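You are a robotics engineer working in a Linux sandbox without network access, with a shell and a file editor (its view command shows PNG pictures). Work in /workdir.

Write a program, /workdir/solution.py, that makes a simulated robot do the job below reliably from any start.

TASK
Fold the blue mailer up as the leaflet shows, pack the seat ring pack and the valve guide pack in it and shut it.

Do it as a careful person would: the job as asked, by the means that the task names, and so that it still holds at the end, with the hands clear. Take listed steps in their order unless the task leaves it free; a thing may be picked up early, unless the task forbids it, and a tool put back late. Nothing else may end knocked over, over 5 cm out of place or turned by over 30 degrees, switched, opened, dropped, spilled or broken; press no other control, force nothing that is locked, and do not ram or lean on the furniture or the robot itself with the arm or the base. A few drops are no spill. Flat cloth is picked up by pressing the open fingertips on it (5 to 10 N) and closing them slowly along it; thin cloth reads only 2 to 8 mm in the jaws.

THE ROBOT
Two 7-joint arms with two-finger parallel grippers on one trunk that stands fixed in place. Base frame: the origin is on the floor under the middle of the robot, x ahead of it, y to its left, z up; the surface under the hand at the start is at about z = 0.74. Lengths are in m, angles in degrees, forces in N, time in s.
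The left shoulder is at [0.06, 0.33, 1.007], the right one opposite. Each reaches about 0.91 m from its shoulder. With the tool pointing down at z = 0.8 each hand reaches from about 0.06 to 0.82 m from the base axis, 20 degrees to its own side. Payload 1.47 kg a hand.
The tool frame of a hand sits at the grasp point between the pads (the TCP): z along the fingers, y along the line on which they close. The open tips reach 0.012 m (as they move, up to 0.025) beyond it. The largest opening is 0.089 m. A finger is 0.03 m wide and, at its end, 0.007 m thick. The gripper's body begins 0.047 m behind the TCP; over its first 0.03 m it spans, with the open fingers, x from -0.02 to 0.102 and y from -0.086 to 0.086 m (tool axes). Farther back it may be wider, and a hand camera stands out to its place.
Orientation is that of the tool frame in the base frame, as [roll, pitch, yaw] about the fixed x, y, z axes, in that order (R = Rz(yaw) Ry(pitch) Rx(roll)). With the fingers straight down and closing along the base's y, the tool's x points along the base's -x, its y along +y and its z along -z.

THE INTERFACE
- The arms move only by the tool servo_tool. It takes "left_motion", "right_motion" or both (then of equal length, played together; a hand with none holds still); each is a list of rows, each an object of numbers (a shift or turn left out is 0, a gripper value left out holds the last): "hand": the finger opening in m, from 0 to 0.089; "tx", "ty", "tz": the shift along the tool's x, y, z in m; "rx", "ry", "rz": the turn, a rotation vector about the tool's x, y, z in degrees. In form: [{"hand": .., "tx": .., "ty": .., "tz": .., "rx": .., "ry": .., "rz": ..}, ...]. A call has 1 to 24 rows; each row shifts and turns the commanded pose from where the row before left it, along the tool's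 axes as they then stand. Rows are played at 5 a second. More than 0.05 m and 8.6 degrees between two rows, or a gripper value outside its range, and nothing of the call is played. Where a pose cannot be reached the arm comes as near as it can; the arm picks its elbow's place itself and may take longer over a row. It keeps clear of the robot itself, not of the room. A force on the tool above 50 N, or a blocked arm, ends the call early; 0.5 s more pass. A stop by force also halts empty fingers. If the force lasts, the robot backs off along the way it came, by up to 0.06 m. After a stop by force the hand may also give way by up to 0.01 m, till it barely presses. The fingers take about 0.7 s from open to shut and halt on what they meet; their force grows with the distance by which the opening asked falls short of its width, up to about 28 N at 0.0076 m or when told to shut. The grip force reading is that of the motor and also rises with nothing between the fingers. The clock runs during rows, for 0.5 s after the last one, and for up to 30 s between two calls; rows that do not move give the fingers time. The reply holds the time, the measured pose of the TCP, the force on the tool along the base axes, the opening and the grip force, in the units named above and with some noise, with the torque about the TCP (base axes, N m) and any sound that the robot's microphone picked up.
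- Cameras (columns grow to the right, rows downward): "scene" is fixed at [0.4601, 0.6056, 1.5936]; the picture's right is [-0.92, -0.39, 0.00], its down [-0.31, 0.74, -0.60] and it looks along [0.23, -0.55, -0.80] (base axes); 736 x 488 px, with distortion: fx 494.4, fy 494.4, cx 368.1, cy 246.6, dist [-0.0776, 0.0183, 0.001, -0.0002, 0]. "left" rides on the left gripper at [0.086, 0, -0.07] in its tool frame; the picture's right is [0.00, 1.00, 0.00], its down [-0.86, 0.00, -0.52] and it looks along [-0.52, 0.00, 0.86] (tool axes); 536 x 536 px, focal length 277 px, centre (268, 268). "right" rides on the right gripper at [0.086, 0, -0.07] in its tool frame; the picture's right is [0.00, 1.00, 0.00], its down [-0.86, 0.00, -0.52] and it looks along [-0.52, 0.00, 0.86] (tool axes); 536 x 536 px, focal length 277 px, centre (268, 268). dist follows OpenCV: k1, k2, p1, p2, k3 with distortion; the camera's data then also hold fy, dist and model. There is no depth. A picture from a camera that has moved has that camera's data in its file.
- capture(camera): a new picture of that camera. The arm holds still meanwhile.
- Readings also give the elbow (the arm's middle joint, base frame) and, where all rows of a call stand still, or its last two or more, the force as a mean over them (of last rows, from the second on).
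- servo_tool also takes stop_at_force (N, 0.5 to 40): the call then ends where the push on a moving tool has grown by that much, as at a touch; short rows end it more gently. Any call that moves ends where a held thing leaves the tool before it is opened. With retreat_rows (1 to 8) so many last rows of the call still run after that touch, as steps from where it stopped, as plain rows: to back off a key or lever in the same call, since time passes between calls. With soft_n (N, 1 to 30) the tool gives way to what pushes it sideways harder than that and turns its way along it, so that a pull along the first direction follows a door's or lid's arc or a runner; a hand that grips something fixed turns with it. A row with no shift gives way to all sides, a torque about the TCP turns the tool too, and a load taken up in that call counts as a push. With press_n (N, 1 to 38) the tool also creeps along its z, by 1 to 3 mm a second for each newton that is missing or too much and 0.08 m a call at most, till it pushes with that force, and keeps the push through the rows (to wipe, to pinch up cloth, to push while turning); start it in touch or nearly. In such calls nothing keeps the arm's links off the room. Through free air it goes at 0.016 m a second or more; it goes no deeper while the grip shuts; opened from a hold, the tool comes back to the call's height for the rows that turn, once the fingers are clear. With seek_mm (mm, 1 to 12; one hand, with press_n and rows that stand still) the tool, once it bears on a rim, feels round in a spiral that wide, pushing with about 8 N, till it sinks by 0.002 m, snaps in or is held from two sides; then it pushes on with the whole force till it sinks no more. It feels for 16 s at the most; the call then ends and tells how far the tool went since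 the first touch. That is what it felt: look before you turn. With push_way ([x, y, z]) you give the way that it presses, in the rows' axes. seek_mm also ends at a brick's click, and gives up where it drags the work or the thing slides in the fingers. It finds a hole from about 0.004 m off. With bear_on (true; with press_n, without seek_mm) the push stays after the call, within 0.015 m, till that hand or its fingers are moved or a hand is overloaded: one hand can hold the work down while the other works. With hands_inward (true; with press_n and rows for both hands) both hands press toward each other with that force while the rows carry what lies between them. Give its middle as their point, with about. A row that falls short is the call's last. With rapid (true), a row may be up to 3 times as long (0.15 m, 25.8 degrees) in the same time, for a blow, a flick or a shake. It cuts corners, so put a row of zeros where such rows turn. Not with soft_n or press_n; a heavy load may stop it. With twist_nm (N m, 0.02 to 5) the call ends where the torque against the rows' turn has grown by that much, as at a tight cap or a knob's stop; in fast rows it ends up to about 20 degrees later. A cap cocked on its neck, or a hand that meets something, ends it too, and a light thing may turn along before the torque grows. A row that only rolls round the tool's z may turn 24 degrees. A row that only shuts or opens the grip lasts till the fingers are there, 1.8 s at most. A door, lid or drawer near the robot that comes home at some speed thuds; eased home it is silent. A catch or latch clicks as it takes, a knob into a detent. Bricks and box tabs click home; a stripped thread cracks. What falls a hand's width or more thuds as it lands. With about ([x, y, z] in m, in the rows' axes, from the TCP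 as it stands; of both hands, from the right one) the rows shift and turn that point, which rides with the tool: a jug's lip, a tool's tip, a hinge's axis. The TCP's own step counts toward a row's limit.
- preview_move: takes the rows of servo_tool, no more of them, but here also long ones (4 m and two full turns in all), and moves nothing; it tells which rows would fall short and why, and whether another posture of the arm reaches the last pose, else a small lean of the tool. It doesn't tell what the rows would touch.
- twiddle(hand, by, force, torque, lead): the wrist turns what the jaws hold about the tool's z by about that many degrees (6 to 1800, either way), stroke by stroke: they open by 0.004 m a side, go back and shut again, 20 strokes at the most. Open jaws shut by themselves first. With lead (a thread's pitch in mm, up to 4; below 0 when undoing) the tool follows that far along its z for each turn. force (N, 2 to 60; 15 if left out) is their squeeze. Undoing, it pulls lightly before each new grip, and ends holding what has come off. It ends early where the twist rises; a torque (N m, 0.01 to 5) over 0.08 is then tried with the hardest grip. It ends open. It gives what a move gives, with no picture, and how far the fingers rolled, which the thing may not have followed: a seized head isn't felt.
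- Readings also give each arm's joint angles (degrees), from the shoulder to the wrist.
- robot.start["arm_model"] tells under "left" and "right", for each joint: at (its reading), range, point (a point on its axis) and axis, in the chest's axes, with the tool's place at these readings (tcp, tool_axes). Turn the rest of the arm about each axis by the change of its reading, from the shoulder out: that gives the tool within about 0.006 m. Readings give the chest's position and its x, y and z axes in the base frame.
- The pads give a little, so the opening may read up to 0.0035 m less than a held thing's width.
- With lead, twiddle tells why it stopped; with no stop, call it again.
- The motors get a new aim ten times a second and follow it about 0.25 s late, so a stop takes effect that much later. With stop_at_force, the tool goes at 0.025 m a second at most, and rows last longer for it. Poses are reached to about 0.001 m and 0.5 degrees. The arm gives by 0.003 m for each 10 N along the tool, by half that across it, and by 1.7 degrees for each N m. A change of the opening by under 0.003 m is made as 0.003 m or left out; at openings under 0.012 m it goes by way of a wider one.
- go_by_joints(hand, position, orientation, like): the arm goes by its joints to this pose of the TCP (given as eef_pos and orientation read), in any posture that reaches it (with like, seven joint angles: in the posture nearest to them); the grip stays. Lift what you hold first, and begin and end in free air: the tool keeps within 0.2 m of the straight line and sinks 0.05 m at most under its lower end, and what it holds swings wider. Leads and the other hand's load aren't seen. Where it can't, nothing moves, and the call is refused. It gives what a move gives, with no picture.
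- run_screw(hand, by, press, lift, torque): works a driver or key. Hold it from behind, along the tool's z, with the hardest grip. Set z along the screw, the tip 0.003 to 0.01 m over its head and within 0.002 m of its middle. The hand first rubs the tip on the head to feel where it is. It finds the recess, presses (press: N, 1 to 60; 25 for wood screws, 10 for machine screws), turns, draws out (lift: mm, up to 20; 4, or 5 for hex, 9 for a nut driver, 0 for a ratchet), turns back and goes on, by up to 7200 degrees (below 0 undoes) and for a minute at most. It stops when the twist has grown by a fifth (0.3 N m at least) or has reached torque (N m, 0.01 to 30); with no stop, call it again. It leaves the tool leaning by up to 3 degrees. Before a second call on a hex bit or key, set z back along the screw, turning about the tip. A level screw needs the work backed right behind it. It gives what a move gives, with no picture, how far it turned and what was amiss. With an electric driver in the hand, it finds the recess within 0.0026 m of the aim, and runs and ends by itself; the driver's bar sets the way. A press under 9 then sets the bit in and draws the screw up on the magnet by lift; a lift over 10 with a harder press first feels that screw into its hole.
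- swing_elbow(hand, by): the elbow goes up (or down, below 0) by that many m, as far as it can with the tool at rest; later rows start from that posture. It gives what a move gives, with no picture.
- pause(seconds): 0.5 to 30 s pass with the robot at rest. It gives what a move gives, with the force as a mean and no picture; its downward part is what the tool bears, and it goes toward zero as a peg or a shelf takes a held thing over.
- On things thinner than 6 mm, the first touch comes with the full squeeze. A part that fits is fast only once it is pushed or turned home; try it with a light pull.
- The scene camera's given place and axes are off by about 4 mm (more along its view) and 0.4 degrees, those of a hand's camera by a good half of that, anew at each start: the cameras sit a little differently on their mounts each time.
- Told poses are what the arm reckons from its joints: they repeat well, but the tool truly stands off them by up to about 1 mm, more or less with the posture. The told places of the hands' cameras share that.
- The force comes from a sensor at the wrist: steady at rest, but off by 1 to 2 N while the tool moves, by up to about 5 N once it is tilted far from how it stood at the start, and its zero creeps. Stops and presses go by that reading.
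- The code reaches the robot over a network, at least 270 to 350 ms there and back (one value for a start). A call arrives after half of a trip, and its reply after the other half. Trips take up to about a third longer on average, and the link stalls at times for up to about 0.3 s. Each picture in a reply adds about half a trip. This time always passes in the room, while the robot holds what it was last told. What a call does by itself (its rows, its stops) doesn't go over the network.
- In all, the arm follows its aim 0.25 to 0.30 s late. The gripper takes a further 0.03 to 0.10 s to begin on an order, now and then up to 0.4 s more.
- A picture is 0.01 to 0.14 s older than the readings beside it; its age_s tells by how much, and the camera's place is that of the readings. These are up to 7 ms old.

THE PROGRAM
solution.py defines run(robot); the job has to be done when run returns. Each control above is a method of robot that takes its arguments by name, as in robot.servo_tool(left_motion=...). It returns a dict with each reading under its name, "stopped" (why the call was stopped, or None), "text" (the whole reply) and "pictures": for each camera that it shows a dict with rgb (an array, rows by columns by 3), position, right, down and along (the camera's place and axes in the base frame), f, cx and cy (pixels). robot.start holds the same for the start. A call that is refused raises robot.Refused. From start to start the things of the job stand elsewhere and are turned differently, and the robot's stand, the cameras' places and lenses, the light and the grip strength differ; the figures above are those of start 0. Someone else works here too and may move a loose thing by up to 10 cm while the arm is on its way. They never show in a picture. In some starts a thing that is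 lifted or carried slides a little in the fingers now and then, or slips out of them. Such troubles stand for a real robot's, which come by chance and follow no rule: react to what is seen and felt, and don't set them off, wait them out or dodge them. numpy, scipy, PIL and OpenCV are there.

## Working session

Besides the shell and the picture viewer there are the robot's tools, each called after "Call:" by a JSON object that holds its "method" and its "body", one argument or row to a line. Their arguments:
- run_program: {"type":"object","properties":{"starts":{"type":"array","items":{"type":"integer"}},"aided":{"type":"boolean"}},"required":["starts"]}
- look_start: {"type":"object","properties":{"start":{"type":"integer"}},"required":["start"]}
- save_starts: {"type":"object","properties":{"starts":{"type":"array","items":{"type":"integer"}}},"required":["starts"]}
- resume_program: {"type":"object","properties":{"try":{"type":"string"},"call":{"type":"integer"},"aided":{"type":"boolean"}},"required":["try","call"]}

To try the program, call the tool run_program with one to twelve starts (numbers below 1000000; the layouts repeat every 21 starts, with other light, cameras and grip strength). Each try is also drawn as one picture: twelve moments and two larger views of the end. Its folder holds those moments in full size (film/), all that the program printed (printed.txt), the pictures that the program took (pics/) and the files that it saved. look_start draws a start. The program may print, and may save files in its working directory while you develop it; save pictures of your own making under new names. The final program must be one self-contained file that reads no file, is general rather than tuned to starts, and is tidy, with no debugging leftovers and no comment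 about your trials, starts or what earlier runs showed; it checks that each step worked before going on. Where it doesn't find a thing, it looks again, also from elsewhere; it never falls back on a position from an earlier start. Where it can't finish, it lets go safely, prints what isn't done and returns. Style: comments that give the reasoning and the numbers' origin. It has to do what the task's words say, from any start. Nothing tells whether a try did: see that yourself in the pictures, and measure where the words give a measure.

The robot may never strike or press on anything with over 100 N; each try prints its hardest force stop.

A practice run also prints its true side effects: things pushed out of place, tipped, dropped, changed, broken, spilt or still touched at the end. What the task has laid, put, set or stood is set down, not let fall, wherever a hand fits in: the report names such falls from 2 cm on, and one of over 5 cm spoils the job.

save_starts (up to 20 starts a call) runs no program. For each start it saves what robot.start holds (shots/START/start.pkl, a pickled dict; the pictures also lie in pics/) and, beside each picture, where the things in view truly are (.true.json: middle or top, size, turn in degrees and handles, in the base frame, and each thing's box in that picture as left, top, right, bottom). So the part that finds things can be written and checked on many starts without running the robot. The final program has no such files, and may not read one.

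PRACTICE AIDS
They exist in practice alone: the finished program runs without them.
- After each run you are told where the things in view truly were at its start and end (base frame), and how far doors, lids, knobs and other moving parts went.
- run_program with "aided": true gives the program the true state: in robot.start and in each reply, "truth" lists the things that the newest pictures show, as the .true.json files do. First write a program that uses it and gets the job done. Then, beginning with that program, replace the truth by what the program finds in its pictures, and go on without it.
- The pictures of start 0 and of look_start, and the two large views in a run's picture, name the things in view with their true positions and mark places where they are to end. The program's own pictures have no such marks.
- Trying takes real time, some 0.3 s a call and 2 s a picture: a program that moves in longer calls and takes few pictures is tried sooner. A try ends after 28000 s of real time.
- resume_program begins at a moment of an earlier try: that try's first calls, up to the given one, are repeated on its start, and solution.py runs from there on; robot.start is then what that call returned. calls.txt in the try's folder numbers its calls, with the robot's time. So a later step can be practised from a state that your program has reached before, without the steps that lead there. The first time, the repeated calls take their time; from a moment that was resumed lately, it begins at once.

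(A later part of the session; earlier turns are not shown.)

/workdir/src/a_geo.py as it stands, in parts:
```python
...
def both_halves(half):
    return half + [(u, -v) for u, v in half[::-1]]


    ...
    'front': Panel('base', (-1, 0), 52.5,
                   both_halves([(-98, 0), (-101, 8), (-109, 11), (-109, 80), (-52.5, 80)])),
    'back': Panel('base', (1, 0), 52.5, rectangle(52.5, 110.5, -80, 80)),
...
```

```bash
cd /workdir; cat src/b_vis.py; cat v0.py v1.py
```

```text
# ------------------------------------------------------------------------------ seeing

def hand_boxes(opening):
    """The hand as boxes (low and high corner) in its tool frame, from the TCP."""
    inner, tip = opening / 2, tip_length(opening)
    boxes = [((-37, -55, -150), (37, 55, -47)),         # body
             ((-62, -35, -120), (-37, 35, -80)),        # motor
             ((-43, -43, -290), (43, 43, -150))]        # wrist
    for side in (1, -1):
        for start, end, thick in ((0, 38, 11), (38, 56, 23), (56, 80, 45)):     # finger, link
            y = sorted((side * inner, side * (inner + thick)))
            boxes.append(((-15, y[0], tip - end), (15, y[1], tip - start)))
    return np.array(boxes, float)


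def sample(image, pixels):
    """Interpolated values of an image at (column, row) positions; 0 outside of it."""
    rows, columns = pixels[..., 1], pixels[..., 0]
    return map_coordinates(image, [rows, columns], order=1, prefilter=False)


class View:
    """One picture of a hand camera."""

    def __init__(self, hand, picture, hands, mount):
        self.hand = hand
        self.mount = mount      # correction of the told camera: shift (mm), turn (degrees)
        self.told = (np.array(picture['position']) - TABLE) * 1000
        self.axes = np.array([picture[key] for key in ('right', 'down', 'along')], float)
        self.focal = picture['f']
        self.centre = vec(picture['cx'], picture['cy']) - 0.5
        self.rgb = picture['rgb'].astype(np.float32)
        red, _, blue = np.moveaxis(cv2.GaussianBlur(self.rgb, (0, 0), 0.6), -1, 0)
        self.blueness = blue - red
        # (B - R) / (B + R) is above 0.35 on the card and below 0.15 on the robot and the room.
        self.blue = (self.blueness > 0.22 * (blue + red) + 3).astype(np.float32)
        self.free = self.unblocked(hands)

    def camera(self, mount=None):
        mount = self.mount if mount is None else mount
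        bend = Rotation.from_rotvec(mount[3:], degrees=True).as_matrix()
        return self.told + mount[:3] @ self.axes, bend @ self.axes

    def project(self, points, mount=None):
        position, axes = self.camera(mount)
        seen = (points - position) @ axes.T
        return self.focal * seen[..., :2] / np.maximum(seen[..., 2:], 1) + self.centre

    def rays(self, pixels):
        position, axes = self.camera()
        flat = (pixels - self.centre) / self.focal
        return position, np.concatenate([flat, np.ones_like(flat[..., :1])], -1) @ axes

    def unblocked(self, hands):
        """1 where neither hand is in the picture and its border is not near."""
        rows, columns = self.blue.shape
        position, rays = self.rays(np.stack(np.meshgrid(np.arange(1.5, columns, 4),
                                                        np.arange(1.5, rows, 4)), -1))
        free = np.ones(rays.shape[:2], np.uint8)
        for pose in hands:
            start, way = (position - pose.tcp) @ pose.axes, rays @ pose.axes + 1e-9
            for box in hand_boxes(pose.opening):
                low, high = (box[0] - start) / way, (box[1] - start) / way
                enter, leave = np.minimum(low, high).max(-1), np.maximum(low, high).min(-1)
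                free[(leave > enter) & (leave > 0)] = 0
        free = cv2.erode(free, np.ones((3, 3)), borderType=cv2.BORDER_CONSTANT, borderValue=0)
        return cv2.resize(free, (columns, rows), interpolation=cv2.INTER_NEAREST).astype(np.float32)


def label_blank():
    """A map of the flat blank at 2 cells per mm that holds each panel's number, else -1."""
    labels = np.full((1200, 1200), -1, np.int32)
    for number, panel in enumerate(PANELS.values()):
        corners = np.round((np.array(panel.outline) + 300) * 2 * 8).astype(np.int32)
        cv2.fillPoly(labels, [corners], number, shift=3)
    return labels


LABELS = label_blank()


def panel_at(flat):
    cells = np.clip(np.round((flat[..., :2] + 300) * 2), 0, 1199).astype(int)
    return LABELS[cells[..., 1], cells[..., 0]]


def rim_points():
    """Points round every panel on both faces: number, (u, v, z), outward normal, cut or crease."""
    names, found = list(PANELS), []
    for number, (name, panel) in enumerate(PANELS.items()):
        corners = np.array(panel.outline, float)
        for a, b in zip(corners, np.roll(corners, -1, 0)):
            count = max(1, round(np.linalg.norm(b - a) / 5))
            normal = vec(b[1] - a[1], a[0] - b[0]) / np.linalg.norm(b - a)
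            if panel_at((a + b) / 2 + normal * 1.2) == number:
                normal = -normal
            for point in a + (b - a) * ((np.arange(count) + 0.5) / count)[:, None]:
                beyond = panel_at(point + normal * 0.8)
                joined = beyond >= 0 and (names[beyond] == panel.parent
                                          or PANELS[names[beyond]].parent == name)
                found += [(number, (*point, z), (*normal, 0), not joined) for z in (0, CARD)]
    return [np.array(column) for column in zip(*found)]


RIM_PANEL, RIM_POINT, RIM_NORMAL, RIM_CUT = rim_points()


class Shape:
    """The mailer at one place and with one set of crease angles, in the world."""

    def __init__(self, place, angles):
        frames = fold(angles).values()
        self.axes = turn(Z, place.yaw) @ np.array([axes for axes, _ in frames])
        self.shifts = place.world([shift for _, shift in frames])

    def turned(self, flat, which):
        return np.einsum('nij,nj->ni', self.axes[RIM_PANEL[which]], flat)

    def rim(self, which):
        return self.turned(RIM_POINT[which], which) + self.shifts[RIM_PANEL[which]]

    def first_hit(self, start, rays):
        """The multiple of each ray at which it first meets a face of the card."""
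        nearest = np.full(len(rays), np.inf)
        for number, (axes, shift) in enumerate(zip(self.axes, self.shifts)):
            origin, way = (start - shift) @ axes, rays @ axes + 1e-9
            for face in (0, CARD):
                reach = (face - origin[2]) / way[:, 2]
                hit = (reach > 0) & (panel_at(origin + way * reach[:, None]) == number)
                nearest[hit] = np.minimum(nearest[hit], reach[hit])
        return nearest

    def contour(self, view):
        """The rim points where this view should see blue end: numbers, pixels, outward normals.

        That is the outline against the room, and every cut edge that shows its brown flutes.
        """
        camera, _ = view.camera()
        which = np.arange(len(RIM_PANEL))
        points = self.rim(which)
        above = np.einsum('ni,ni->n', camera - points, self.axes[RIM_PANEL, :, 2]) > 0
        facing = above == (RIM_POINT[:, 2] > 0)
        which = which[(facing | ~RIM_CUT) & (sample(view.free, view.project(points)) > 0.9)]
        points = points[which]
        pixels = view.project(points)
        outward = self.turned(RIM_NORMAL[which], which)
        sheet = self.axes[RIM_PANEL[which], :, 2]
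        along = view.project(points + np.cross(sheet, outward)) - pixels
        normals = along[:, ::-1] * (1, -1) / (np.linalg.norm(along, axis=1)[:, None] + 1e-9)

        def across(step):
            return ((view.project(points + step) - pixels) * normals).sum(1)

        normals *= np.sign(across(outward))[:, None]
        flutes = across(sheet * (CARD - 2 * RIM_POINT[which, 2:]))
        in_sight = self.first_hit(camera, points - camera) > 1 - 2 / np.linalg.norm(points - camera, axis=1)
        blue_inside = np.isfinite(self.first_hit(*view.rays(pixels - 3 * normals)))
        clear_outside = np.isinf(np.minimum(self.first_hit(*view.rays(pixels + 0.8 * normals)),
                                            self.first_hit(*view.rays(pixels + 3 * normals))))
        keep = in_sight & blue_inside & (clear_outside | RIM_CUT[which] & (flutes > 2))
        return which[keep], pixels[keep], normals[keep]


def edge_offsets(view, pixels, normals, reach):
    """How far along each normal the blue really ends, within reach (px); NaN where it does not."""
    steps = np.arange(-reach - 1.5, reach + 1.6, 0.5)
    line = pixels[:, None] + normals[:, None] * steps[:, None]
    blueness, blue = sample(view.blueness, line), sample(view.blue, line)
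    ends = (blue[:, :-6] - blue[:, 6:] > 0.5) & (sample(view.free, line)[:, 6:] > 0.9)
    drop = blueness[:, 2:-4] - blueness[:, 4:-2]
    best = np.argmax(drop * ends / (1 + (steps[3:-3] / reach) ** 2), axis=1)
    rows = np.arange(len(pixels))
    window = np.clip(best[:, None] + np.arange(-2, 3), 0, drop.shape[1] - 1)
    weights = np.maximum(drop[rows[:, None], window], 1e-6) ** 2
    offsets = (steps[3:-3][window] * weights).sum(1) / weights.sum(1)
    return np.where(ends[rows, best], offsets, np.nan)


def agreement(views, place, angles, panels=None):
    """How many contour points (of these panels) the pictures confirm, and how many there are."""
    shape, confirmed, expected = Shape(place, angles), 0, 0
    numbers = [number for number, name in enumerate(PANELS) if panels is None or name in panels]
    for view in views:
        which, pixels, normals = shape.contour(view)
        mine = np.isin(RIM_PANEL[which], numbers)
        confirmed += (np.abs(edge_offsets(view, pixels[mine], normals[mine], 2)) < 2).sum()
        expected += mine.sum()
    return confirmed, expected


def search_place(views, place, angles, span, swing, step):
    """The best place on a grid round this one: blue just inside the contour and none outside."""
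    shape = Shape(place, angles)
    shifts = np.stack(np.meshgrid(*[np.arange(-span, span + 1, step)] * 2, [0]), -1).reshape(-1, 3)
    yaws = place.yaw + np.arange(-swing, swing + 0.1, step / 2.5)   # a degree moves the rim 2.5 mm
    scores = np.zeros((len(yaws), len(shifts)))
    for view in views:
        which = shape.contour(view)[0]
        which = which[::len(which) // 70 + 1]
        rim, outward = shape.rim(which), shape.turned(RIM_NORMAL[which], which) * step
        soft = cv2.blur(view.blue, (7, 7))
        for row, yaw in enumerate(yaws):
            inside, outside = (view.project(place._replace(yaw=yaw).world(place.local(points)) + shifts[:, None])
                               for points in (rim - outward, rim + outward))
            free = sample(view.free, inside) * sample(view.free, outside)
            scores[row] += (free * (sample(soft, inside) - sample(soft, outside) - 0.2)).sum(1)
    row, column = np.unravel_index(scores.argmax(), scores.shape)
    return Place(place.x + shifts[column, 0], place.y + shifts[column, 1], wrap(yaws[row]))


def refine(views, place, angles, loose=(), calibrate=False):
    """Fit the place, the loose creases and, if asked, the camera mounts to the blue's edges."""
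    mounts = {view.hand: view.mount for view in views} if calibrate else {}
    start = np.concatenate([place, [angles.get(name, 0) for name in loose], *mounts.values()])
    # Doubt before looking; the mounts' is that which the task gives for the hand cameras.
    doubt = np.array([8, 8, 5] + [6] * len(loose) + [2.5, 2.5, 2.5, 0.25, 0.25, 0.25] * len(mounts))

    def unpack(values):
        rest = values[3 + len(loose):].reshape(-1, 6)
        return Place(*values[:3]), {**angles, **dict(zip(loose, values[3:]))}, dict(zip(mounts, rest))

    def misses(values, matches):
        where, creases, tried = unpack(values)
        shape = Shape(where, creases)
        return np.concatenate([((view.project(shape.rim(which), tried.get(view.hand)) - edge) * normals).sum(1)
                               for view, which, edge, normals in matches])

    values = start.copy()
    for reach in (12, 9, 6, 4, 3, 2):
        where, creases, tried = unpack(values)
        for hand, mount in tried.items():
            mounts[hand][:] = mount
        matches = []
        for view in views:
            which, pixels, normals = Shape(where, creases).contour(view)
            offsets = edge_offsets(view, pixels, normals, reach)
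            found = np.isfinite(offsets)
            matches.append((view, which[found], (pixels + normals * offsets[:, None])[found], normals[found]))
        miss = misses(values, matches)
        slopes = np.array([misses(values + nudge, matches) - miss for nudge in np.eye(len(values)) * 0.01]).T / 0.01
        step = np.zeros(len(values))
        for _ in range(4):      # reweighted, so that false edges count little
            weights = 1 / (1 + ((miss + slopes @ step) / (reach / 3)) ** 2)
            step = -np.linalg.solve(slopes.T * weights @ slopes + np.diag(doubt ** -2.0),
                                    slopes.T * weights @ miss + (values - start) / doubt ** 2)
        values = values + step
    return unpack(values)[:2]
import pickle,glob,time,sys
for f in ('a_geo','b_vis'): exec(open(f'/workdir/src/{f}.py').read())
def hp(r,h):
    R=Rotation.from_euler('xyz',r[h+'_orientation'],degrees=True).as_matrix(); w=r[h+'_width']*1000
    return Pose((np.array(r[h+'_eef_pos'])-TABLE)*1000+R[:,2]*tip_length(w),R,w)
def overlay(v,place,angles,k=1):
    im=cv2.resize(np.ascontiguousarray(v.rgb[:,:,::-1]*(0.5+0.5*v.free[...,None])).astype(np.uint8),None,fx=k,fy=k,interpolation=cv2.INTER_CUBIC)
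    w,p,n=Shape(place,angles).contour(v); o=edge_offsets(v,p,n,2)
    for q,g in zip(p,np.abs(o)<2): cv2.circle(im,tuple(np.round((q+.5)*k-.5).astype(int).tolist()),1,(0,255,0) if g else (0,0,255),-1)
    return im
def load(f):
    D,T0,T=pickle.load(open(f,'rb')); M={h:np.zeros(6) for h in HANDS}
    return [View(h,P,[hp(r,g) for g in HANDS],M[h]) for tag,h,P,r in D],M,T0,T
exec(open('v0.py').read())
out=[]
for f in sorted(glob.glob('runs/032*/data.pkl')):
    V,M,T0,T=load(f); t=T0['blue mailer']; t0=time.time()
    p=search_place(V[:2],Place(540,30,0),{},210,180,14); t1=time.time()
    p=search_place(V[:2],p,{},14,6,7)
    p1,_=refine(V[:6],p,{}); p2,_=refine(V[:6],p1,{},calibrate=True)
    print(f[5:16],'true',t['centre'][:2],t['yaw']+90,np.round(p1,1),np.round(p2,1),[np.round(m,2).tolist() for m in M.values()],agreement(V[:6],p2,{}),'%.1f %.1f'%(t1-t0,time.time()-t1))
    out.append((V[:6],p2))
pickle.dump(out,open('flat.pkl','wb'))
V,p=out[0]
cv2.imwrite('pics/a.png',np.hstack([overlay(V[i],p,{}) for i in (1,2,4)]))
```

```bash
cd /workdir; cat lib1.py geo.py lib2.py
```

```text
import numpy as np, cv2, json, pickle
from scipy.spatial.transform import Rotation as Rot
HANDS=('left','right')
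def Rm(rpy): return Rot.from_euler('xyz', rpy, degrees=True).as_matrix()
def rpy(R): return [float(a) for a in Rot.from_matrix(R).as_euler('xyz', degrees=True)]
def Rax(ax, deg):
    ax=np.array(ax,float); return Rot.from_rotvec(ax/np.linalg.norm(ax)*np.radians(deg)).as_matrix()
def RX(a): return Rax([1,0,0],a)
def RY(a): return Rax([0,1,0],a)
def RZ(a): return Rax([0,0,1],a)
DOWN=np.diag([-1.,1,-1])
def tiplen(w):
    y=w/2+0.026-0.035
    return 0.059098+np.sqrt(0.055**2-y*y)+0.0608-0.150
LOG=open('log.txt','w')
def log(*a):
    print(*[np.round(x,4).tolist() if isinstance(x,np.ndarray) else (round(x,4) if isinstance(x,float) else x) for x in a],file=LOG); LOG.flush()
SHORT={'blue mailer':'base'}
class Bot:
    def __init__(s, robot):
        s.r=robot; s.last=robot.start; s.n=0
        if 'left_eef_pos' not in s.last: s.last=robot.pause(seconds=0.5)
        s.cmd={h:s.meas(h) for h in HANDS}; s.w={h:s.last[h+'_width'] for h in HANDS}
        s.o=np.zeros(3); s.B=np.eye(3); s.snaps=[]; s.T={}
    def meas(s,h): return np.array(s.last[h+'_eef_pos'],float),Rm(s.last[h+'_orientation'])
    def frame(s,o,deg): s.o=np.array(o,float); s.B=RZ(deg)
    def pose(s,tip,R=DOWN,w=0.0,off=(0,0,0)):
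        "tip in mm in the box frame; off = point on the hand relative to the middle of the tips (mm, tool axes)"
        Rw=s.B@R
        return (s.o+s.B@np.array(tip,float)/1000-Rw@(np.array([0,0,tiplen(w)])+np.array(off)/1000),Rw,w)
    def tip(s,h):
        p,R=s.meas(h); return np.round(s.B.T@(p+R[:,2]*tiplen(s.last[h+'_width'])-s.o)*1000,1)
    def force(s,h): return np.round(s.B.T@np.array(s.last[h+'_ft_force']),1)
    def need(s,a,b,step,ang):
        return max(1,int(np.ceil(max(np.linalg.norm(b[0]-a[0])/step,np.degrees(Rot.from_matrix(a[1].T@b[1]).magnitude())/ang)-1e-6)))
    def go(s,left=None,right=None,step=0.03,ang=8,still=0,**kw):
        way={h:(v if isinstance(v,list) else [v]) for h,v in (('left',left),('right',right)) if v is not None}
        m=max(len(v) for v in way.values())
        for h in way: way[h]=[(*s.cmd[h],s.w[h])]+way[h]+[way[h][-1]]*(m-len(way[h]))
        seq={h:[way[h][0]] for h in way}
        for i in range(m):
            n=max(s.need(v[i],v[i+1],step,ang) for v in way.values())
            for h,v in way.items():
                a,b=v[i],v[i+1]; rv=Rot.from_matrix(a[1].T@b[1]).as_rotvec()
                for k in range(1,n+1):
                    f=k/n; seq[h].append((a[0]+(b[0]-a[0])*f,a[1]@Rot.from_rotvec(rv*f).as_matrix(),a[2]+(b[2]-a[2])*f))
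        for h in seq: seq[h]+=[seq[h][-1]]*still
        N=len(next(iter(seq.values())))-1
        for i in range(0,N,24):
            arg={}
            for h,v in seq.items():
                rows=[]
                for a,b in zip(v[i:i+24],v[i+1:i+25]):
                    d=a[1].T@(b[0]-a[0]); r=Rot.from_matrix(a[1].T@b[1]).as_rotvec(degrees=True)
                    row=dict(zip(('tx','ty','tz','rx','ry','rz'),map(float,[*d,*r])))
                    if abs(b[2]-a[2])>1e-6: row['hand']=float(np.clip(b[2],0,0.089))
                    rows.append(row); e=b
                arg[h+'_motion']=rows; s.cmd[h]=e[:2]; s.w[h]=e[2]
            s.last=s.r.servo_tool(**arg,**kw); s.n+=1
            extra=[l for l in s.last['text'].split('\n') if not l.startswith(('t:','left_','right_','chest')) and 'joints allow' not in l]
            if extra: log('   !',' | '.join(extra))
            bad=s.last['stopped'] or 'out of reach' in s.last['text']
            if bad or 'press_n' in kw or 'soft_n' in kw:
                for h in seq: s.cmd[h]=s.meas(h)
            else:
                for h in seq:
                    p,R=s.meas(h)
                    if np.linalg.norm(s.last[h+'_ft_force'])<1.2 and (np.linalg.norm(p-s.cmd[h][0])>0.002 or Rot.from_matrix(R.T@s.cmd[h][1]).magnitude()>0.015): s.sync(h)
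            if bad: return False
        return True
    def sync(s,h):
        p,R=s.meas(h); log('   sync',h,(p-s.cmd[h][0])*1000,np.degrees(Rot.from_matrix(R.T@s.cmd[h][1]).magnitude())); s.cmd[h]=(p,R)
    def st(s,tag,hands=HANDS):
        log(tag,'t=%.0f'%s.last['t'],*[x for h in hands for x in (h[0].upper(),s.tip(h),s.force(h))],s.angles(s.last))
    def angles(s,r):
        out=[]
        for t in r.get('truth',[]):
            s.T[t['name']]=t
            if 'now' in t and abs(t['now'])>0.9: out.append(''.join(w[0] if w!='lid' else 'D' for w in t['name'].split()[2:]).upper()+'=%.0f'%t['now'])
            if t['name']=='blue mailer': out.insert(0,'base=%s/%g/%g'%(np.round(s.B.T@(np.array(t['centre'])-s.o)*1000).astype(int).tolist(),t['yaw'],t['tilt']))
        return ' '.join(out)
    def snap(s,tag,cams=('scene',)):
        for c in cams:
            r=s.r.capture(camera=c); P=r['pictures'][c]; im=P['rgb'][:,:,::-1].copy()
            if c=='scene':
                d=s.o+[0,0,0.05]-P['position']; z=d@P['along']; x=P['f']*d@P['right']/z+P['cx']; y=P['f']*d@P['down']/z+P['cy']; k=P['f']*0.19/z
                im=cv2.warpAffine(im,np.array([[200/k,0,200-x*200/k],[0,200/k,200-y*200/k]]),(400,400),flags=cv2.INTER_CUBIC)
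            else: im=cv2.resize(im[::-1,::-1],(400,400),interpolation=cv2.INTER_AREA)
            cv2.putText(im,tag+' '+c[0],(3,16),0,.55,(0,0,255),2); s.snaps.append(im)
            log('snap',tag,c,s.angles(r))
        ims=s.snaps+[s.snaps[0]*0]*(-len(s.snaps)%4)
        cv2.imwrite('snaps.png',np.vstack([np.hstack(ims[i:i+4]) for i in range(0,len(ims),4)]))
def reframe(b):
    t=[t for t in b.r.capture(camera='scene')['truth'] if t['name']=='blue mailer'][0]
    b.frame([*t['centre'][:2],0.74],t['yaw']+90); log('frame',t['centre'],t['yaw'])
class Arm:
    def __init__(s,m):
        s.q0=np.radians(m['at']); s.ax=np.array(m['axis'],float); s.ax/=np.linalg.norm(s.ax,axis=1)[:,None]
        s.pt=np.array(m['point'],float)+[0,0,1.007]; s.p0=np.array(m['tcp'])+[0,0,1.007]
        s.R0=Rot.from_matrix(np.array(m['tool_axes']).T).as_matrix(); s.lim=np.radians(m['range'])
    def fk(s,q):
        R=np.eye(3);t=np.zeros(3);A=[];Pt=[]
        Rs=Rot.from_rotvec(s.ax*(q-s.q0)[:,None]).as_matrix()
        for i in range(7):
            A.append(R@s.ax[i]);Pt.append(R@s.pt[i]+t)
            t=t+R@(s.pt[i]-Rs[i]@s.pt[i]); R=R@Rs[i]
        p=R@s.p0+t; A=np.array(A);Pt=np.array(Pt)
        return p,R@s.R0,np.vstack([np.cross(A,p-Pt).T,A.T*0.3]),Pt
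    def ik(s,p,R,q,like=None,it=60):
        q=np.radians(np.array(q,float))
        for k in range(it):
            pc,Rc,J,_=s.fk(q); e=np.r_[p-pc,0.3*Rot.from_matrix(R@Rc.T).as_rotvec()]
            if np.linalg.norm(e)<1e-4 and (like is None or k>25): break
            Ji=J.T@np.linalg.inv(J@J.T+1e-4*np.eye(6)); dq=Ji@e
            if like is not None and k<25: dq+=(np.eye(7)-Ji@J)@(np.radians(like)-q)*0.3
            q=np.clip(q+dq/max(1,np.abs(dq).max()/0.3),s.lim[:,0],s.lim[:,1])
        return np.degrees(q),np.linalg.norm(e)
def jump(b,h,pose,like):
    a=Arm(ARM[h]); q,e=a.ik(pose[0],pose[1],like,like)
    b.last=b.r.go_by_joints(hand=h,position=[float(x) for x in pose[0]],orientation=rpy(pose[1]),like=[float(x) for x in q])
    b.cmd[h]=b.meas(h); log('jump',h,q.round(),round(e,4),b.last[h+'_joint angles'],(b.cmd[h][0]-pose[0])*1000)
ARM={'left': {'at': [83.27, -41.42, -46.23, 120.48, -28.66, 90.73, -135.13], 'range': [[-175.0, 175.0], [-116.0, 118.0], [-175.0, 175.0], [-3.0, 181.0], [-175.0, 175.0], [-95.0, 178.0], [-175.0, 175.0]], 'point': [[0.06, 0.33, 0.0], [0.06, 0.33, 0.0], [0.0373, 0.5225, 0.2197], [0.0781, 0.4999, 0.2437], [0.3466, 0.2856, 0.3166], [0.3466, 0.2856, 0.3166], [0.4008, 0.2321, 0.2197]], 'axis': [[0.0, 0.0, -1.0], [0.9931, 0.1172, 0.0], [0.0775, -0.657, -0.7499], [0.6236, 0.6188, -0.4777], [-0.7097, 0.7044, -0.0141], [0.7044, 0.7098, 0.002], [-0.0024, -0.0005, 1.0]], 'slides': [False, False, False, False, False, False, False], 'tcp': [0.4011, 0.2322, 0.0699], 'tool_axes': [[-1.0, -0.0016, -0.0024], [-0.0016, 1.0, 0.0005], [0.0024, 0.0005, -1.0]]}, 'right': {'at': [23.19, 1.3, 4.53, 103.41, -0.1, 75.3, -152.18], 'range': [[-175.0, 175.0], [-116.0, 118.0], [-175.0, 175.0], [-3.0, 181.0], [-175.0, 175.0], [-95.0, 178.0], [-175.0, 175.0]], 'point':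 [[0.06, -0.33, 0.0], [0.06, -0.33, 0.0], [0.0661, -0.3274, 0.2929], [0.1126, -0.303, 0.2917], [0.4233, -0.1397, 0.2797], [0.4233, -0.1397, 0.2797], [0.4905, -0.1044, 0.1827]], 'axis': [[0.0, 0.0, 1.0], [-0.3937, 0.9192, 0.0], [0.0209, 0.0089, 0.9997], [-0.4651, 0.8853, 0.0018], [0.856, 0.4502, -0.2539], [-0.4655, 0.8851, 0.0], [-0.0002, -0.0001, -1.0]], 'slides': [False, False, False, False, False, False, False], 'tcp': [0.4905, -0.1044, 0.0329], 'tool_axes': [[-1.0, 0.0014, 0.0002], [0.0014, 1.0, -0.0001], [-0.0002, -0.0001, -1.0]]}}
# ---------------------------------------------------------------- the blank
def _rect(u0,u1,v0,v1): return [(u0,v0),(u1,v0),(u1,v1),(u0,v1)]
def _both(half): return half+[(u,-v) for u,v in half[::-1]]
PANELS={
 'base':(None,None,0,_rect(-52.5,52.5,-83.5,83.5)),
 'front':('base',(-1,0),52.5,_both([(-98,0),(-101,8),(-109,11),(-109,80),(-52.5,80)])),
 'back':('base',(1,0),52.5,_rect(52.5,110.5,-80,80)),
 'lid':('back',(1,0),110.5,_rect(110.5,211.5,-72,72)),
 'tuck':('lid',(1,0),211.5,_both([(211.5,66.5),(245,66.5),(254,64),(260.5,57.5),(263,48.5)])),
}
for _s,_n in ((1,'L'),(-1,'R')):
    def _side(pts): return [(u,_s*v) for u,v in pts]
    _ear=[(54.5,80),(106,80),(105,103),(91,127),(57,127),(54.5,124)]
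    PANELS['fear'+_n]=('front',(0,_s),80,_side([(-u,v) for u,v in _ear]))
    PANELS['bear'+_n]=('back',(0,_s),80,_side(_ear))
    PANELS['outer'+_n]=('base',(0,_s),83.5,_side(_rect(-52.5,52.5,83.5,141)))
    PANELS['top'+_n]=('outer'+_n,(0,_s),141,_side(_rect(-49.5,49.5,141,148)))
    PANELS['inner'+_n]=('top'+_n,(0,_s),148,_side([(-49,148),(49,148),(46,203),(-46,203)]))
    PANELS['wing'+_n]=('lid',(0,_s),72,_side([(114,72),(205,72),(190,120),(158,120),(133,100),(117,82)]))
def fold(name,angles):
    "(R, t) that carries flat (u, v, z) of this panel to its folded place"
    parent,way,dist,_=PANELS[name]
    if parent is None: return np.eye(3),np.zeros(3)
    R0,t0=fold(parent,angles)
    way=np.array([*way,0.]); at=way*dist+[0,0,1.5]
    R=Rax(np.cross(way,[0,0,1]),angles.get(name,0))
    return R0@R,R0@(at-R@at)+t0
def spot(name,angles,u,v,z=0.):
    R,t=fold(name,angles); return R@[u,v,z]+t
def lean(out=0,near=0,spin=0):
    "left-hand orientation; spin 0: camera toward the robot, 90 inner, 180 forward, 270 outer"
    return RX(-out)@RY(-near)@RZ(spin)@DOWN
MIR=np.diag([1.,-1,1])
A=lambda *x: np.array(x,float)
SGN={'left':1,'right':-1}; TAG={'left':'L','right':'R'}; OTHER={'left':'right','right':'left'}
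def sind(a): return np.sin(np.radians(a))
def cosd(a): return np.cos(np.radians(a))
def at(b,h,tip,R,w=0.0,off=(0,0,0)):
    "pose described for the left hand, mirrored for the right one"
    tip=np.array(tip,float); off=np.array(off,float)
    if h=='right': tip,R,off=MIR@tip,MIR@R@MIR,MIR@off
    return b.pose(tip,R,w,off)
def posture(h,path):
    a=Arm(ARM[h]); best=None
    for j7 in (-150,-60,30,120):
        like=[20,20,0,90,0,70,j7]; q,e=a.ik(path[0][0],path[0][1],like,like,it=100); q0=q; worst=1e3
        if e>1e-3: continue
        for p in path:
            q,e=a.ik(p[0],p[1],q,it=40); m=np.minimum(q-np.degrees(a.lim[:,0]),np.degrees(a.lim[:,1])-q)
            worst=min(worst,m.min()-1e4*e)
        score=min(worst,25)-0.02*np.abs(q0-like)[:6].sum()
        if best is None or score>best[0]: best=(score,q0,worst)
    return best
def hop(b,h,path):
    "go by joints to the first pose of the path, in a posture that suits the whole path"
    sc,q,worst=posture(h,path); p=path[0]
    if abs(p[2]-b.w[h])>1e-4: b.go(**{h:(*b.cmd[h],p[2])})
    t0=b.last['t']
    b.last=b.r.go_by_joints(hand=h,position=[float(x) for x in p[0]],orientation=rpy(p[1]),like=[float(x) for x in q])
    b.cmd[h]=b.meas(h); log('hop',h,q.round(),'margin %.0f'%worst,'dq %.0f'%np.abs(q-b.last[h+'_joint angles']).max(),'%.1fs'%(b.last['t']-t0))
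def up(p,dz): return (p[0]+[0,0,dz/1000],p[1],p[2])
def back(p,d): return (p[0]-p[1][:,2]*d/1000,p[1],p[2])
def cur(b,h,w=None): return (*b.cmd[h],b.w[h] if w is None else w)
def truth(b):
    T={t['name']:t for t in b.r.capture(camera='scene')['truth']}
    if 'blue mailer' not in T:
        for c in HANDS: T.update({t['name']:t for t in b.r.capture(camera=c)['truth']})
    return T
def refr(b):
    T=[t for t in b.last.get('truth',[]) if t['name']=='blue mailer'] or [truth(b)['blue mailer']]
    t=T[0]; b.frame([*t['centre'][:2],0.74],t['yaw']+90); b.yaw=t['yaw']+90
def wait(b,s): b.last=b.r.pause(seconds=s)
def touch(name,ang,u,v,R,L=0,w=0.0,fingers=(-1,1)):
    "middle of the tips such that the last L mm of the finger(s) lie against the outer face of the (left) panel at flat (u, v)"
    Rp,t=fold(name,ang); n=-Rp[:,2]
    ys=[s*(w*500+k) for s in fingers for k in (0,7)]; mid=A(0,np.mean(ys),0)
    C=np.array([[x,y,z] for x in (-15,15) for y in ys for z in (0,-L)])-mid
    return Rp@[u,v,0]+t-R@mid-n*(C@R.T@n).min()
def wall_grip(a,w,v=35,s=30,out=30):
    "left hand on the front wall standing at angle a"
    R=RY(a-90)@lean(out,0,270)
    return spot('front',{'front':a},-52.5-s,v,1.5),R,w
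def ear_pose(which,e,wall,gap=0):
    if which=='front': R=lean(np.interp(e,[0,45,120],[35,40,52]),np.interp(e,[0,45,120],[20,15,0]),180); n='fearL'; u=-71
    else: R=lean(np.interp(e,[0,60],[53,45]),np.interp(e,[0,45,90,140],[0,15,15,10]),180); n='bearL'; u=71
    ang={which:wall,n:e}
    return touch(n,ang,u,np.interp(e,[0,40,110,155],[114,111,108,112]),R,np.interp(e,[0,40],[14,0]))-fold(n,ang)[0][:,2]*gap,R,0.
def scoop_pose(a):
    R=lean(np.interp(a,[10,50],[46,55]),np.interp(a,[30,80],[0,28]),180); return touch('innerL',{'outerL':a},np.interp(a,[30,80],[0,4]),190,R,np.interp(a,[10,45],[18,0])),R,0.
def roll_pose(be,u=4,near=28):
    out=np.interp(be,[0,60,90,115,135,150],[55,55,45,32,15,0]); R=lean(out,near,180)
    top=min(90,0.8*be); ang={'outerL':90,'topL':top,'innerL':be-top}; n=-fold('innerL',ang)[0][:,2]; y=-R[:,1]
    p=spot('innerL',ang,u,148+np.interp(be,[0,60,90,115,180],[40,22,14,14,40]),0)
    p=p+n*(max(0,7*(y@n))+15*abs(R[:,0]@n))
    w=np.interp(be,[0,30,55],[45,45,(85.5-p[1]+15*abs(R[1,0]))/cosd(out)])
    return p+y*w/2,R,w/1000
def high(p,z=265):
    return up(p,max(0,z-(p[0][2]+p[1][2,2]*tiplen(p[2])-0.74)*1000))
def transit(b,h,path,z=265):
    b.go(**{h:high(cur(b,h,path[0][2]),z)},step=0.045)
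    hop(b,h,[high(path[0],z)]+path); b.go(**{h:path[0]},step=0.045)
```

```bash
cd /workdir; cat ops.py; cat mk.sh sh.sh
```

```text
def drag(b,goal,gyaw):
    spots=[(0,112),(0,-112),(-80,50),(-80,-50),(160,40),(160,-40),(82,50),(82,-50),(0,175),(0,-175)]
    first=True
    for k in range(9):
        refr(b); d=np.array(goal)-b.o[:2]; dy=(gyaw-b.yaw+180)%360-180
        log('drag',k,d*1000,dy)
        if abs(d[0])<0.004 and abs(d[1])<0.012 and abs(dy)<2: break
        pl,pr=(0,112),(0,-112)
        def W(p,f): return b.o+np.r_[d*f,0]+RZ(b.yaw+dy*f)@A(*p,0)/1000
        f=min(1.2,0.09/max(np.linalg.norm(W(p,1)-W(p,0)) for p in (pl,pr)))
        way={h:[(W(p,g)+[0,0,tiplen(0)],RZ(180)@DOWN,0.) for g in np.linspace(0,f,6)] for h,p in zip(HANDS,(pl,pr))}
        if first:
            for h in HANDS: hop(b,h,[up(way[h][0],150)]+way[h])
            first=False
        b.go(**{h:up(way[h][0],15) for h in HANDS}); b.go(**{h:way[h][0] for h in HANDS},step=0.006,still=1); b.st('press')
        b.go(**way,step=0.006,still=1); b.st('end')
        b.go(**{h:up(way[h][-1],30) for h in HANDS})
    b.go(**{h:up(cur(b,h),90) for h in HANDS})
def raise_back(b):
    refr(b); H,S='left','right'
    hold=at(b,H,[88,45,-3],lean(30,-12,180))
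    W=0.03; R=lean(0,45,90); off=(0,W*500+2,0)
    def Q(a,r=150,dz=0): return at(b,S,spot('base',{},0,0)*0+A(52.5-r*cosd(a)-1.5*sind(a),45,1.5+r*sind(a)-1.5*cosd(a)+dz),R,W,off)
    arc=[Q(a) for a in range(0,91,6)]
    hop(b,H,[up(hold,120),hold]); hop(b,S,[Q(0,200,120),Q(0,200,-12)]+arc)
    b.go(left=up(hold,20),right=Q(0,185,-9)); b.go(left=hold,right=Q(0,150,-9),step=0.006,still=1); b.st('hold')
    b.snap('z0',('scene','right'))
    b.go(right=arc[:8],step=0.012,still=1); b.st('42')
    b.go(right=arc[8:],step=0.012,still=3); b.st('90'); b.snap('z90')
    b.go(right=arc[:6:-1],step=0.012,still=1); b.st('42')
    b.go(left=[up(hold,12),at(b,H,[40,110,100],lean(30,-12,180))],step=0.015); b.st('off')
    b.go(right=arc[6::-1],step=0.012,still=1); b.st('0'); b.snap('z end')
def front_wall(b):
    H,S='left','right'
    R=lean(35,0,180); hold=at(b,H,[15,50,1],R)
    W=0.03; R=lean(0,45,270)
    def Q(a): return at(b,S,touch('front',{'front':a},-96,32,R,16 if a<45 else 0,W,(-1,)),R,W)
    def arc(a0,a1,**k): b.go(right=[Q(a) for a in np.linspace(a0,a1,int(abs(a1-a0)/10)+2)],step=0.01,**k)
    b.go(left=up(hold,25)); b.go(left=up(hold,-3),step=0.006,still=1); b.st('hold')
    b.go(right=[back(cur(b,S),30),back(cur(b,S),120)]); hop(b,S,[back(Q(0),100)]+[Q(a) for a in (0,60,140)])
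    b.go(right=[back(up(Q(0),-8),30),up(Q(0),-8)]); b.st('under')
    arc(0,150,still=2); b.st('to'); wait(b,14); b.st('dwelt'); arc(150,65,still=1); b.st('  back')
    b.go(right=[back(cur(b,S),60),up(back(cur(b,S),60),90)]); b.go(left=[up(hold,20),up(back(hold,60),60)])
def back_wall(b):
    refr(b); H,S='left','right'
    hold=at(b,H,[0,120,1],lean(45,0,180))
    R=lean(40,-12,180)
    def Q(a,v=None):
        f=np.clip((a-112)/20,0,1)
        return at(b,S,touch('lid',{'back':a},168-f*40,(103-f*50) if v is None else v,R,25),R)
    def arc(a0,a1,**k): b.go(right=[Q(a) for a in np.linspace(a0,a1,int(abs(a1-a0)/6)+2)],step=0.015,**k)
    hop(b,S,[up(Q(25,150),100)]+[Q(a) for a in (25,60,100,145)])
    b.go(left=up(hold,25),right=Q(27,150)); b.go(left=hold,right=Q(27),step=0.008,still=1); b.st('hold')
    arc(27,148,still=2); b.st('to'); wait(b,14); b.st('dwelt'); arc(148,66); b.st('  back')
    b.go(right=[Q(66,160),up(Q(66,160),60)]); b.go(left=[up(hold,20),up(back(hold,60),100)])
def J(b,h): return np.round(b.last[h+'_joint angles']).astype(int).tolist()
def take_wall(b,H,goal=None):
    refr(b)
    g=lambda a,w: at(b,H,*wall_grip(a,w))
    transit(b,H,[back(g(81,0.04),60),g(81,0.04)])
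    b.go(**{H:back(g(81,0.04),30)}); b.go(**{H:g(81,0.04)},step=0.01); b.go(**{H:g(81,0)},still=2); b.st('gripped'); log(b.last[H+'_width'])
    if goal is not None: b.frame([goal[0],goal[1],0.74],goal[2])
    b.go(**{H:g(85,0)},step=0.015,still=1); b.st('moved')
def ears(b,S):
    Q=lambda which,e,gap=0: at(b,S,*ear_pose(which,e,85 if which=='front' else 83,gap))
    transit(b,S,[back(Q('back',0,10),50)]+[Q(w,e) for w in ('back','front') for e in (0,90,155)])
    for which in ('back','front'):
        p=Q(which,0,10)
        b.go(**{S:[back(p,45),p]})
        b.go(**{S:[Q(which,e) for e in range(0,156,5)][::2]+[Q(which,155)]},step=0.01,still=1); b.st(which+' ear',(S,)); log(J(b,S))
        wait(b,8); b.st('dwelt',(S,))
        b.go(**{S:[Q(which,e) for e in range(145,69,-15)]+[back(Q(which,70),50)]},step=0.015); b.st('off',(S,))
        if which=='back': b.go(**{S:up(back(Q('front',0,10),45),50)})
def nudge_back(b,S,top=95):
    R=lean(45,-5,180)
    Q=lambda a,v=103: at(b,S,touch('lid',{'back':a},165,v,R,25),R)
    b.go(**{S:[up(back(cur(b,S),20),60),Q(62,160),Q(62)]})
    b.go(**{S:[Q(a) for a in np.linspace(68,top,5)]},step=0.012,still=3); b.st('nudge',(S,))
    b.go(**{S:[Q(a) for a in np.linspace(top,72,5)]},step=0.008); b.go(**{S:Q(72,160)}); b.st('nudged',(S,))
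def side(b,H,S):
    Z=lambda be: at(b,S,*roll_pose(be))
    side_up(b,H,S)
    for b0,b1 in ((0,20),(20,50),(50,80),(80,110),(110,140)):
        b.go(**{S:[Z(be) for be in np.linspace(b0,b1,25 if b0 and b0<100 else 13)[1:]]}); b.st('%d'%b1,(S,))
    side_end(b,H,S)
def side_end(b,H,S):
    R=lean(0,28,180)
    P=lambda w,z: at(b,S,[4,85.5-w/2,z],R,w/1000)
    b.go(**{S:[P(33,36),P(34,24)]},step=0.003); b.st('down',(S,))
    b.go(**{S:[P(w,24+(34-w)*0.15) for w in (30.5,27,23.5,20,16.5,13)]},still=1); b.st('13',(S,)); log(b.last[S+'_width'])
    b.go(**{S:(*P(9.5,27)[:2],0)},step=0.02,still=2); b.st('pinch',(S,)); log(b.last[S+'_width'])
    b.go(**{S:cur(b,S,0.028)},still=2); b.st('open',(S,))
    b.go(**{S:at(b,S,[-8,80,92],R,0.028)}); b.st('off',(S,))
    R=lean(12,20,180)
    b.go(**{S:[at(b,S,[0,80,85],R),at(b,S,[0,80,72],R)]}); b.go(**{S:at(b,S,[0,80,57],R)},step=0.004,still=3); b.st('seat',(S,))
    b.go(**{S:at(b,S,[0,90,110],R)}); b.st('off',(S,))
def let_go(b,H):
    b.go(**{H:cur(b,H,0.03)}); b.go(**{H:[back(cur(b,H),60),up(back(cur(b,H),120),20)]})
def park(b,h,spin=180):
    transit(b,h,[at(b,h,[-60,260,265],lean(0,0,spin),b.w[h])])
def side_up(b,H,S):
    g=wall_grip(77,0); Rr=RX(-8); pv=A(0,83.5,0)
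    lifted=at(b,H,Rr@(g[0]-pv)+pv+[0,0,8],Rr@g[1],0)
    Q=lambda a: at(b,S,*scoop_pose(a)); Z=lambda be: at(b,S,*roll_pose(be))
    p=at(b,S,[0,190,10],scoop_pose(10)[1])
    b.go(**{S:[up(cur(b,S),20),at(b,S,[0,235,70],scoop_pose(10)[1])]})
    b.go(**{H:lifted,S:at(b,S,[0,225,14],scoop_pose(10)[1])},step=0.015,still=1)
    b.go(**{S:p},step=0.01)
    b.go(**{H:at(b,H,*wall_grip(88,0)),S:Q(16)},step=0.008)
    b.go(**{S:[Q(a) for a in range(20,91,8)]+[Z(0)]},step=0.015); b.st('90',(S,))
def pack_in(b,H,name,w0,v):
    t=PACKS[name]; o,B=b.o.copy(),b.B.copy()
    spin=(SGN[H]*t['yaw']-20)%180+20
    c=B.T@(A(*t['centre'])-o)*1000*[1,SGN[H],0]
    R=lambda s: RZ(s)@lean(0,12,0); wo=w0+0.03
    yb=SGN[H]*np.degrees(np.arctan2(B[1,0],B[0,0])); spin-=yb
    P=lambda z,w: at(b,H,c+[0,0,z],R(spin),w)
    carry=[at(b,H,A(c[0],c[1],100)*(1-f)+A(-50,220,100)*f,R(spin+(min(spin,20)-spin)*f),w0) for f in np.linspace(0,1,4)]+[at(b,H,[-50,v+20,100],R(0),w0),at(b,H,[2,v,95],R(0),w0)]
    transit(b,H,[P(60,wo),P(7,wo)]+carry)
    b.go(**{H:P(7,wo)},step=0.015); b.go(**{H:P(7,w0+0.006)}); b.go(**{H:cur(b,H,w0-0.006)},still=2); b.st('grip',(H,)); log(b.last[H+'_width'],b.last[H+'_gripper_force'])
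    W=lambda p:(p[0],p[1],w0-0.006)
    b.go(**{H:W(P(30,w0))},still=3); b.st('lift',(H,)); log(J(b,H))
    b.go(**{H:[W(p) for p in carry]}); b.st('over',(H,)); log(J(b,H))
    b.go(**{H:W(at(b,H,[2,v,25],R(0),w0))},step=0.02); b.go(**{H:W(at(b,H,[2,v,11],R(0),w0))},step=0.005,still=1); b.st('down',(H,))
    b.go(**{H:cur(b,H,w0+0.005)},still=1); b.go(**{H:up(cur(b,H),60)},step=0.02); b.st('up',(H,))
def shove(b,H):
    R=lean(0,12,0)
    b.go(**{H:at(b,H,[2,0,70],R,0)}); b.go(**{H:[at(b,H,[2,-22,50],R),at(b,H,[2,-22,11],R)]},step=0.015)
    b.go(**{H:at(b,H,[2,11,11],R)},step=0.008,still=1); b.st('shoved',(H,))
    b.go(**{H:[at(b,H,[2,5,14],R),at(b,H,[2,5,100],R),at(b,H,[-60,5,130],R)]})
def top_grip(w,z=147,v=5,out=32,a=89):
    R=RY(90-a)@lean(out,0,270)
    return spot('lid',{'back':a},110.5+z-59.5,v,1.5),R,w
def wing_pose(e,gap=0):
    R=lean(np.interp(e,[0,60],[65,58]),np.interp(e,[0,45,120],[0,10,5]),180); ang={'back':89,'wingL':e}
    return touch('wingL',ang,175,np.interp(e,[0,40,110,155],[104,104,102,104]),R,np.interp(e,[0,40],[14,0]))-fold('wingL',ang)[0][:,2]*gap,R,0.
def hold_tuck(b,H,ph):
    g=lambda w: at(b,H,*tuck_grip(ph,w))
    transit(b,H,[back(g(0.026),70),g(0.026)]+[at(b,H,*tuck_grip(p)) for p in np.linspace(ph,112 if ph==0 else ph,5)],z=265)
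    b.go(**{H:g(0.026)},step=0.02); b.go(**{H:g(0)},still=2); b.st('tuck held',(H,)); log(b.last[H+'_width'],J(b,H))
def drop_tuck(b,H):
    b.go(**{H:cur(b,H,0.022)},still=1); b.go(**{H:back(cur(b,H),90)}); b.st('tuck off',(H,))
def wing(b,S):
    Q=lambda e,gap=0: at(b,S,*wing_pose(e,gap))
    p=Q(0,12)
    transit(b,S,[back(p,70)]+[Q(e) for e in (0,90,155)],z=200)
    b.go(**{S:p})
    b.go(**{S:[Q(e) for e in np.linspace(0,153,20)]},step=0.01,still=1); b.st('wing',(S,)); log(J(b,S))
    wait(b,8); b.st('dwelt',(S,))
    b.go(**{S:[Q(e) for e in range(145,69,-15)]+[back(Q(70),70)]},step=0.015); b.st('off',(S,))
def tuck_grip(ph,w=0.0):
    ang={'back':89,'tuck':ph}; Rp,t=fold('tuck',ang); R0,_=fold('tuck',{'back':90})
    return Rp@A(211.5+30,42,1.5)+t,Rp@R0.T@lean(65,0,270),w
def pin_pose(z,u=5):
    R=lean(42,0,180); w=0.016; y=R[:,1]*np.sign(R[1,1])
    return A(u,81.5,z)+y*w*500,R,w
def pin(b,S):
    P=lambda z: at(b,S,*pin_pose(z))
    transit(b,S,[back(P(70),60),P(57)],z=200)
    b.go(**{S:P(70)}); b.go(**{S:P(57)},step=0.004,still=2); b.st('pinned',(S,))
def unpin(b,S):
    b.go(**{S:[up(cur(b,S),15),back(up(cur(b,S),15),70)]})
def bend_tuck(b,H):
    G=lambda ph,w=0.0: at(b,H,*tuck_grip(ph,w))
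    b.go(**{H:[G(ph) for ph in np.linspace(0,112,24)]},still=1); b.st('tuck'); log(J(b,H),b.last[H+'_elbow'])
    wait(b,6)
    b.go(**{H:[G(ph) for ph in np.linspace(112,66,7)]}); b.st('tuck back')
def straddle(th,near,r1,w=None,ph=None,v=12):
    R=lean(0,near,270); ang={'back':89,'lid':th,'tuck':ph or 0}
    p=spot('lid',ang,211.5-r1,v,0); y=R[:,1]*(-1 if R[0,1]>0 else 1)
    if w is None:
        Rp,t=fold('tuck',ang); n=Rp[:,2]; w=(spot('tuck',ang,230,v,0)-p)@n/(y@n)
    return p+y*w/2,R,w/1000
def close(b,H):
    Q=lambda *a,**k: at(b,H,*straddle(*a,**k))
    first=Q(-8,0,22,88)
    transit(b,H,[up(first,60),first,Q(52,-10,25,88),Q(55,20,28,ph=112)],z=265)
    b.go(**{H:first},step=0.02)
    b.go(**{H:[Q(th,-10*th/52,22+8*th/52,88) for th in np.linspace(0,52,14)]},step=0.01); b.st('52'); b.snap('52',(OTHER[H],'scene'))
    b.go(**{H:[Q(52,-10,30,ph=66)]},step=0.006); b.st('66')
    b.go(**{H:[Q(52+3*f,-10+30*f,30+3*f,ph=66+48*f) for f in np.linspace(0,1,12)[1:]]},still=1); b.st('114'); b.snap('114',(OTHER[H],'scene'))
    b.go(**{H:[Q(th,20+(th-55)*0.7,33,ph=114) for th in np.linspace(55,68,6)[1:]]},still=1); b.st('68'); b.snap('68',(OTHER[H],))
    b.go(**{H:[Q(68,15,33,52),Q(68,0,33,64)]},step=0.008); b.st('free')
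    b.go(**{H:[Q(th,0,33-13*(th-68)/22,64) for th in np.linspace(68,88,8)[1:]]},still=1); b.st('88')
    b.go(**{H:up(Q(91,0,20,64),-3)},step=0.002,still=2); b.st('home'); b.snap('home',(OTHER[H],))
    b.go(**{H:up(cur(b,H),20)},step=0.004); b.st('up'); b.go(**{H:up(cur(b,H),100)}); b.st('up')
PACKS={'seat ring pack':{'centre':[0.588,0.367,0.748],'yaw':-5},'valve guide pack':{'centre':[0.574,-0.251,0.748],'yaw':-126}}
#!/bin/bash
# usage: mk.sh < body of run()
cat lib1.py geo.py lib2.py ops.py > solution.py
echo "def run(robot):" >> solution.py
echo "    b=Bot(robot)" >> solution.py
sed 's/^/    /' >> solution.py
python3 -m py_compile solution.py
#!/bin/bash
# show the newest log without the tray's settled creases
d=$(ls -d runs/* | tail -1); echo $d
grep -v '^snap' $d/log.txt | sed -E 's/ ([LR](FE|BE|OW|IW|WT)|FW)=-?[0-9]+//g' | cut -c1-${1:-150}
```

```bash
cd /workdir; python3 - <<'E'
import re
s=open('src/a_geo.py').read()
s=s.replace("both_halves([(-98, 0), (-101, 8), (-109, 11), (-109, 80), (-52.5, 80)])","both_halves([(-98, 3), (-101, 8), (-109, 11), (-109, 80), (-52.5, 80)])")
open('src/a_geo.py','w').write(s)
E
time python3 v1.py
```

```text
032_start0/ true [0.588, 0.089] 4.0 [587.9  89.5   3.9] [587.5  89.3   3.6] [[-0.83, -2.56, -4.13, 0.03, 0.09, -0.56], [4.29, -1.83, -1.42, 0.18, -0.06, 0.04]] (np.int64(1048), np.int64(1071)) 2.0 0.9
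032_start1/ true [0.628, 0.103] 265.0 [627.8 104.9 -94.9] [625.6 104.  -94.9] [[-1.37, -1.2, 1.31, 0.16, 0.18, 0.08], [-0.87, -1.32, 6.24, 0.24, -0.44, 0.29]] (np.int64(1002), np.int64(1010)) 1.7 0.9
032_start14 true [0.44, 0.065] 31.0 [439.3  64.9  31.6] [439.6  64.3  31.5] [[-1.98, 2.23, 0.82, 0.12, -0.12, 0.13], [0.54, -0.8, 3.34, 0.29, 0.07, 0.01]] (np.int64(1348), np.int64(1371)) 2.3 1.1
032_start19 true [0.619, 0.129] 18.0 [616.4 129.1  18.2] [617.3 129.3  18.1] [[2.25, 1.16, 1.09, 0.14, 0.04, -0.28], [4.19, -0.55, 3.51, 0.41, 0.12, -0.36]] (np.int64(912), np.int64(925)) 2.0 0.8
032_start8/ true [0.534, -0.029] 109.0 [534.3 -30.9 109.1] [534.2 -29.6 109. ] [[-0.73, -0.34, -2.99, -0.15, 0.39, -0.03], [-1.12, -0.1, -1.02, 0.12, -0.18, -0.1]] (np.int64(1237), np.int64(1253)) 1.9 1.1
real	0m17.440s
user	0m16.798s
sys	0m0.725s
```

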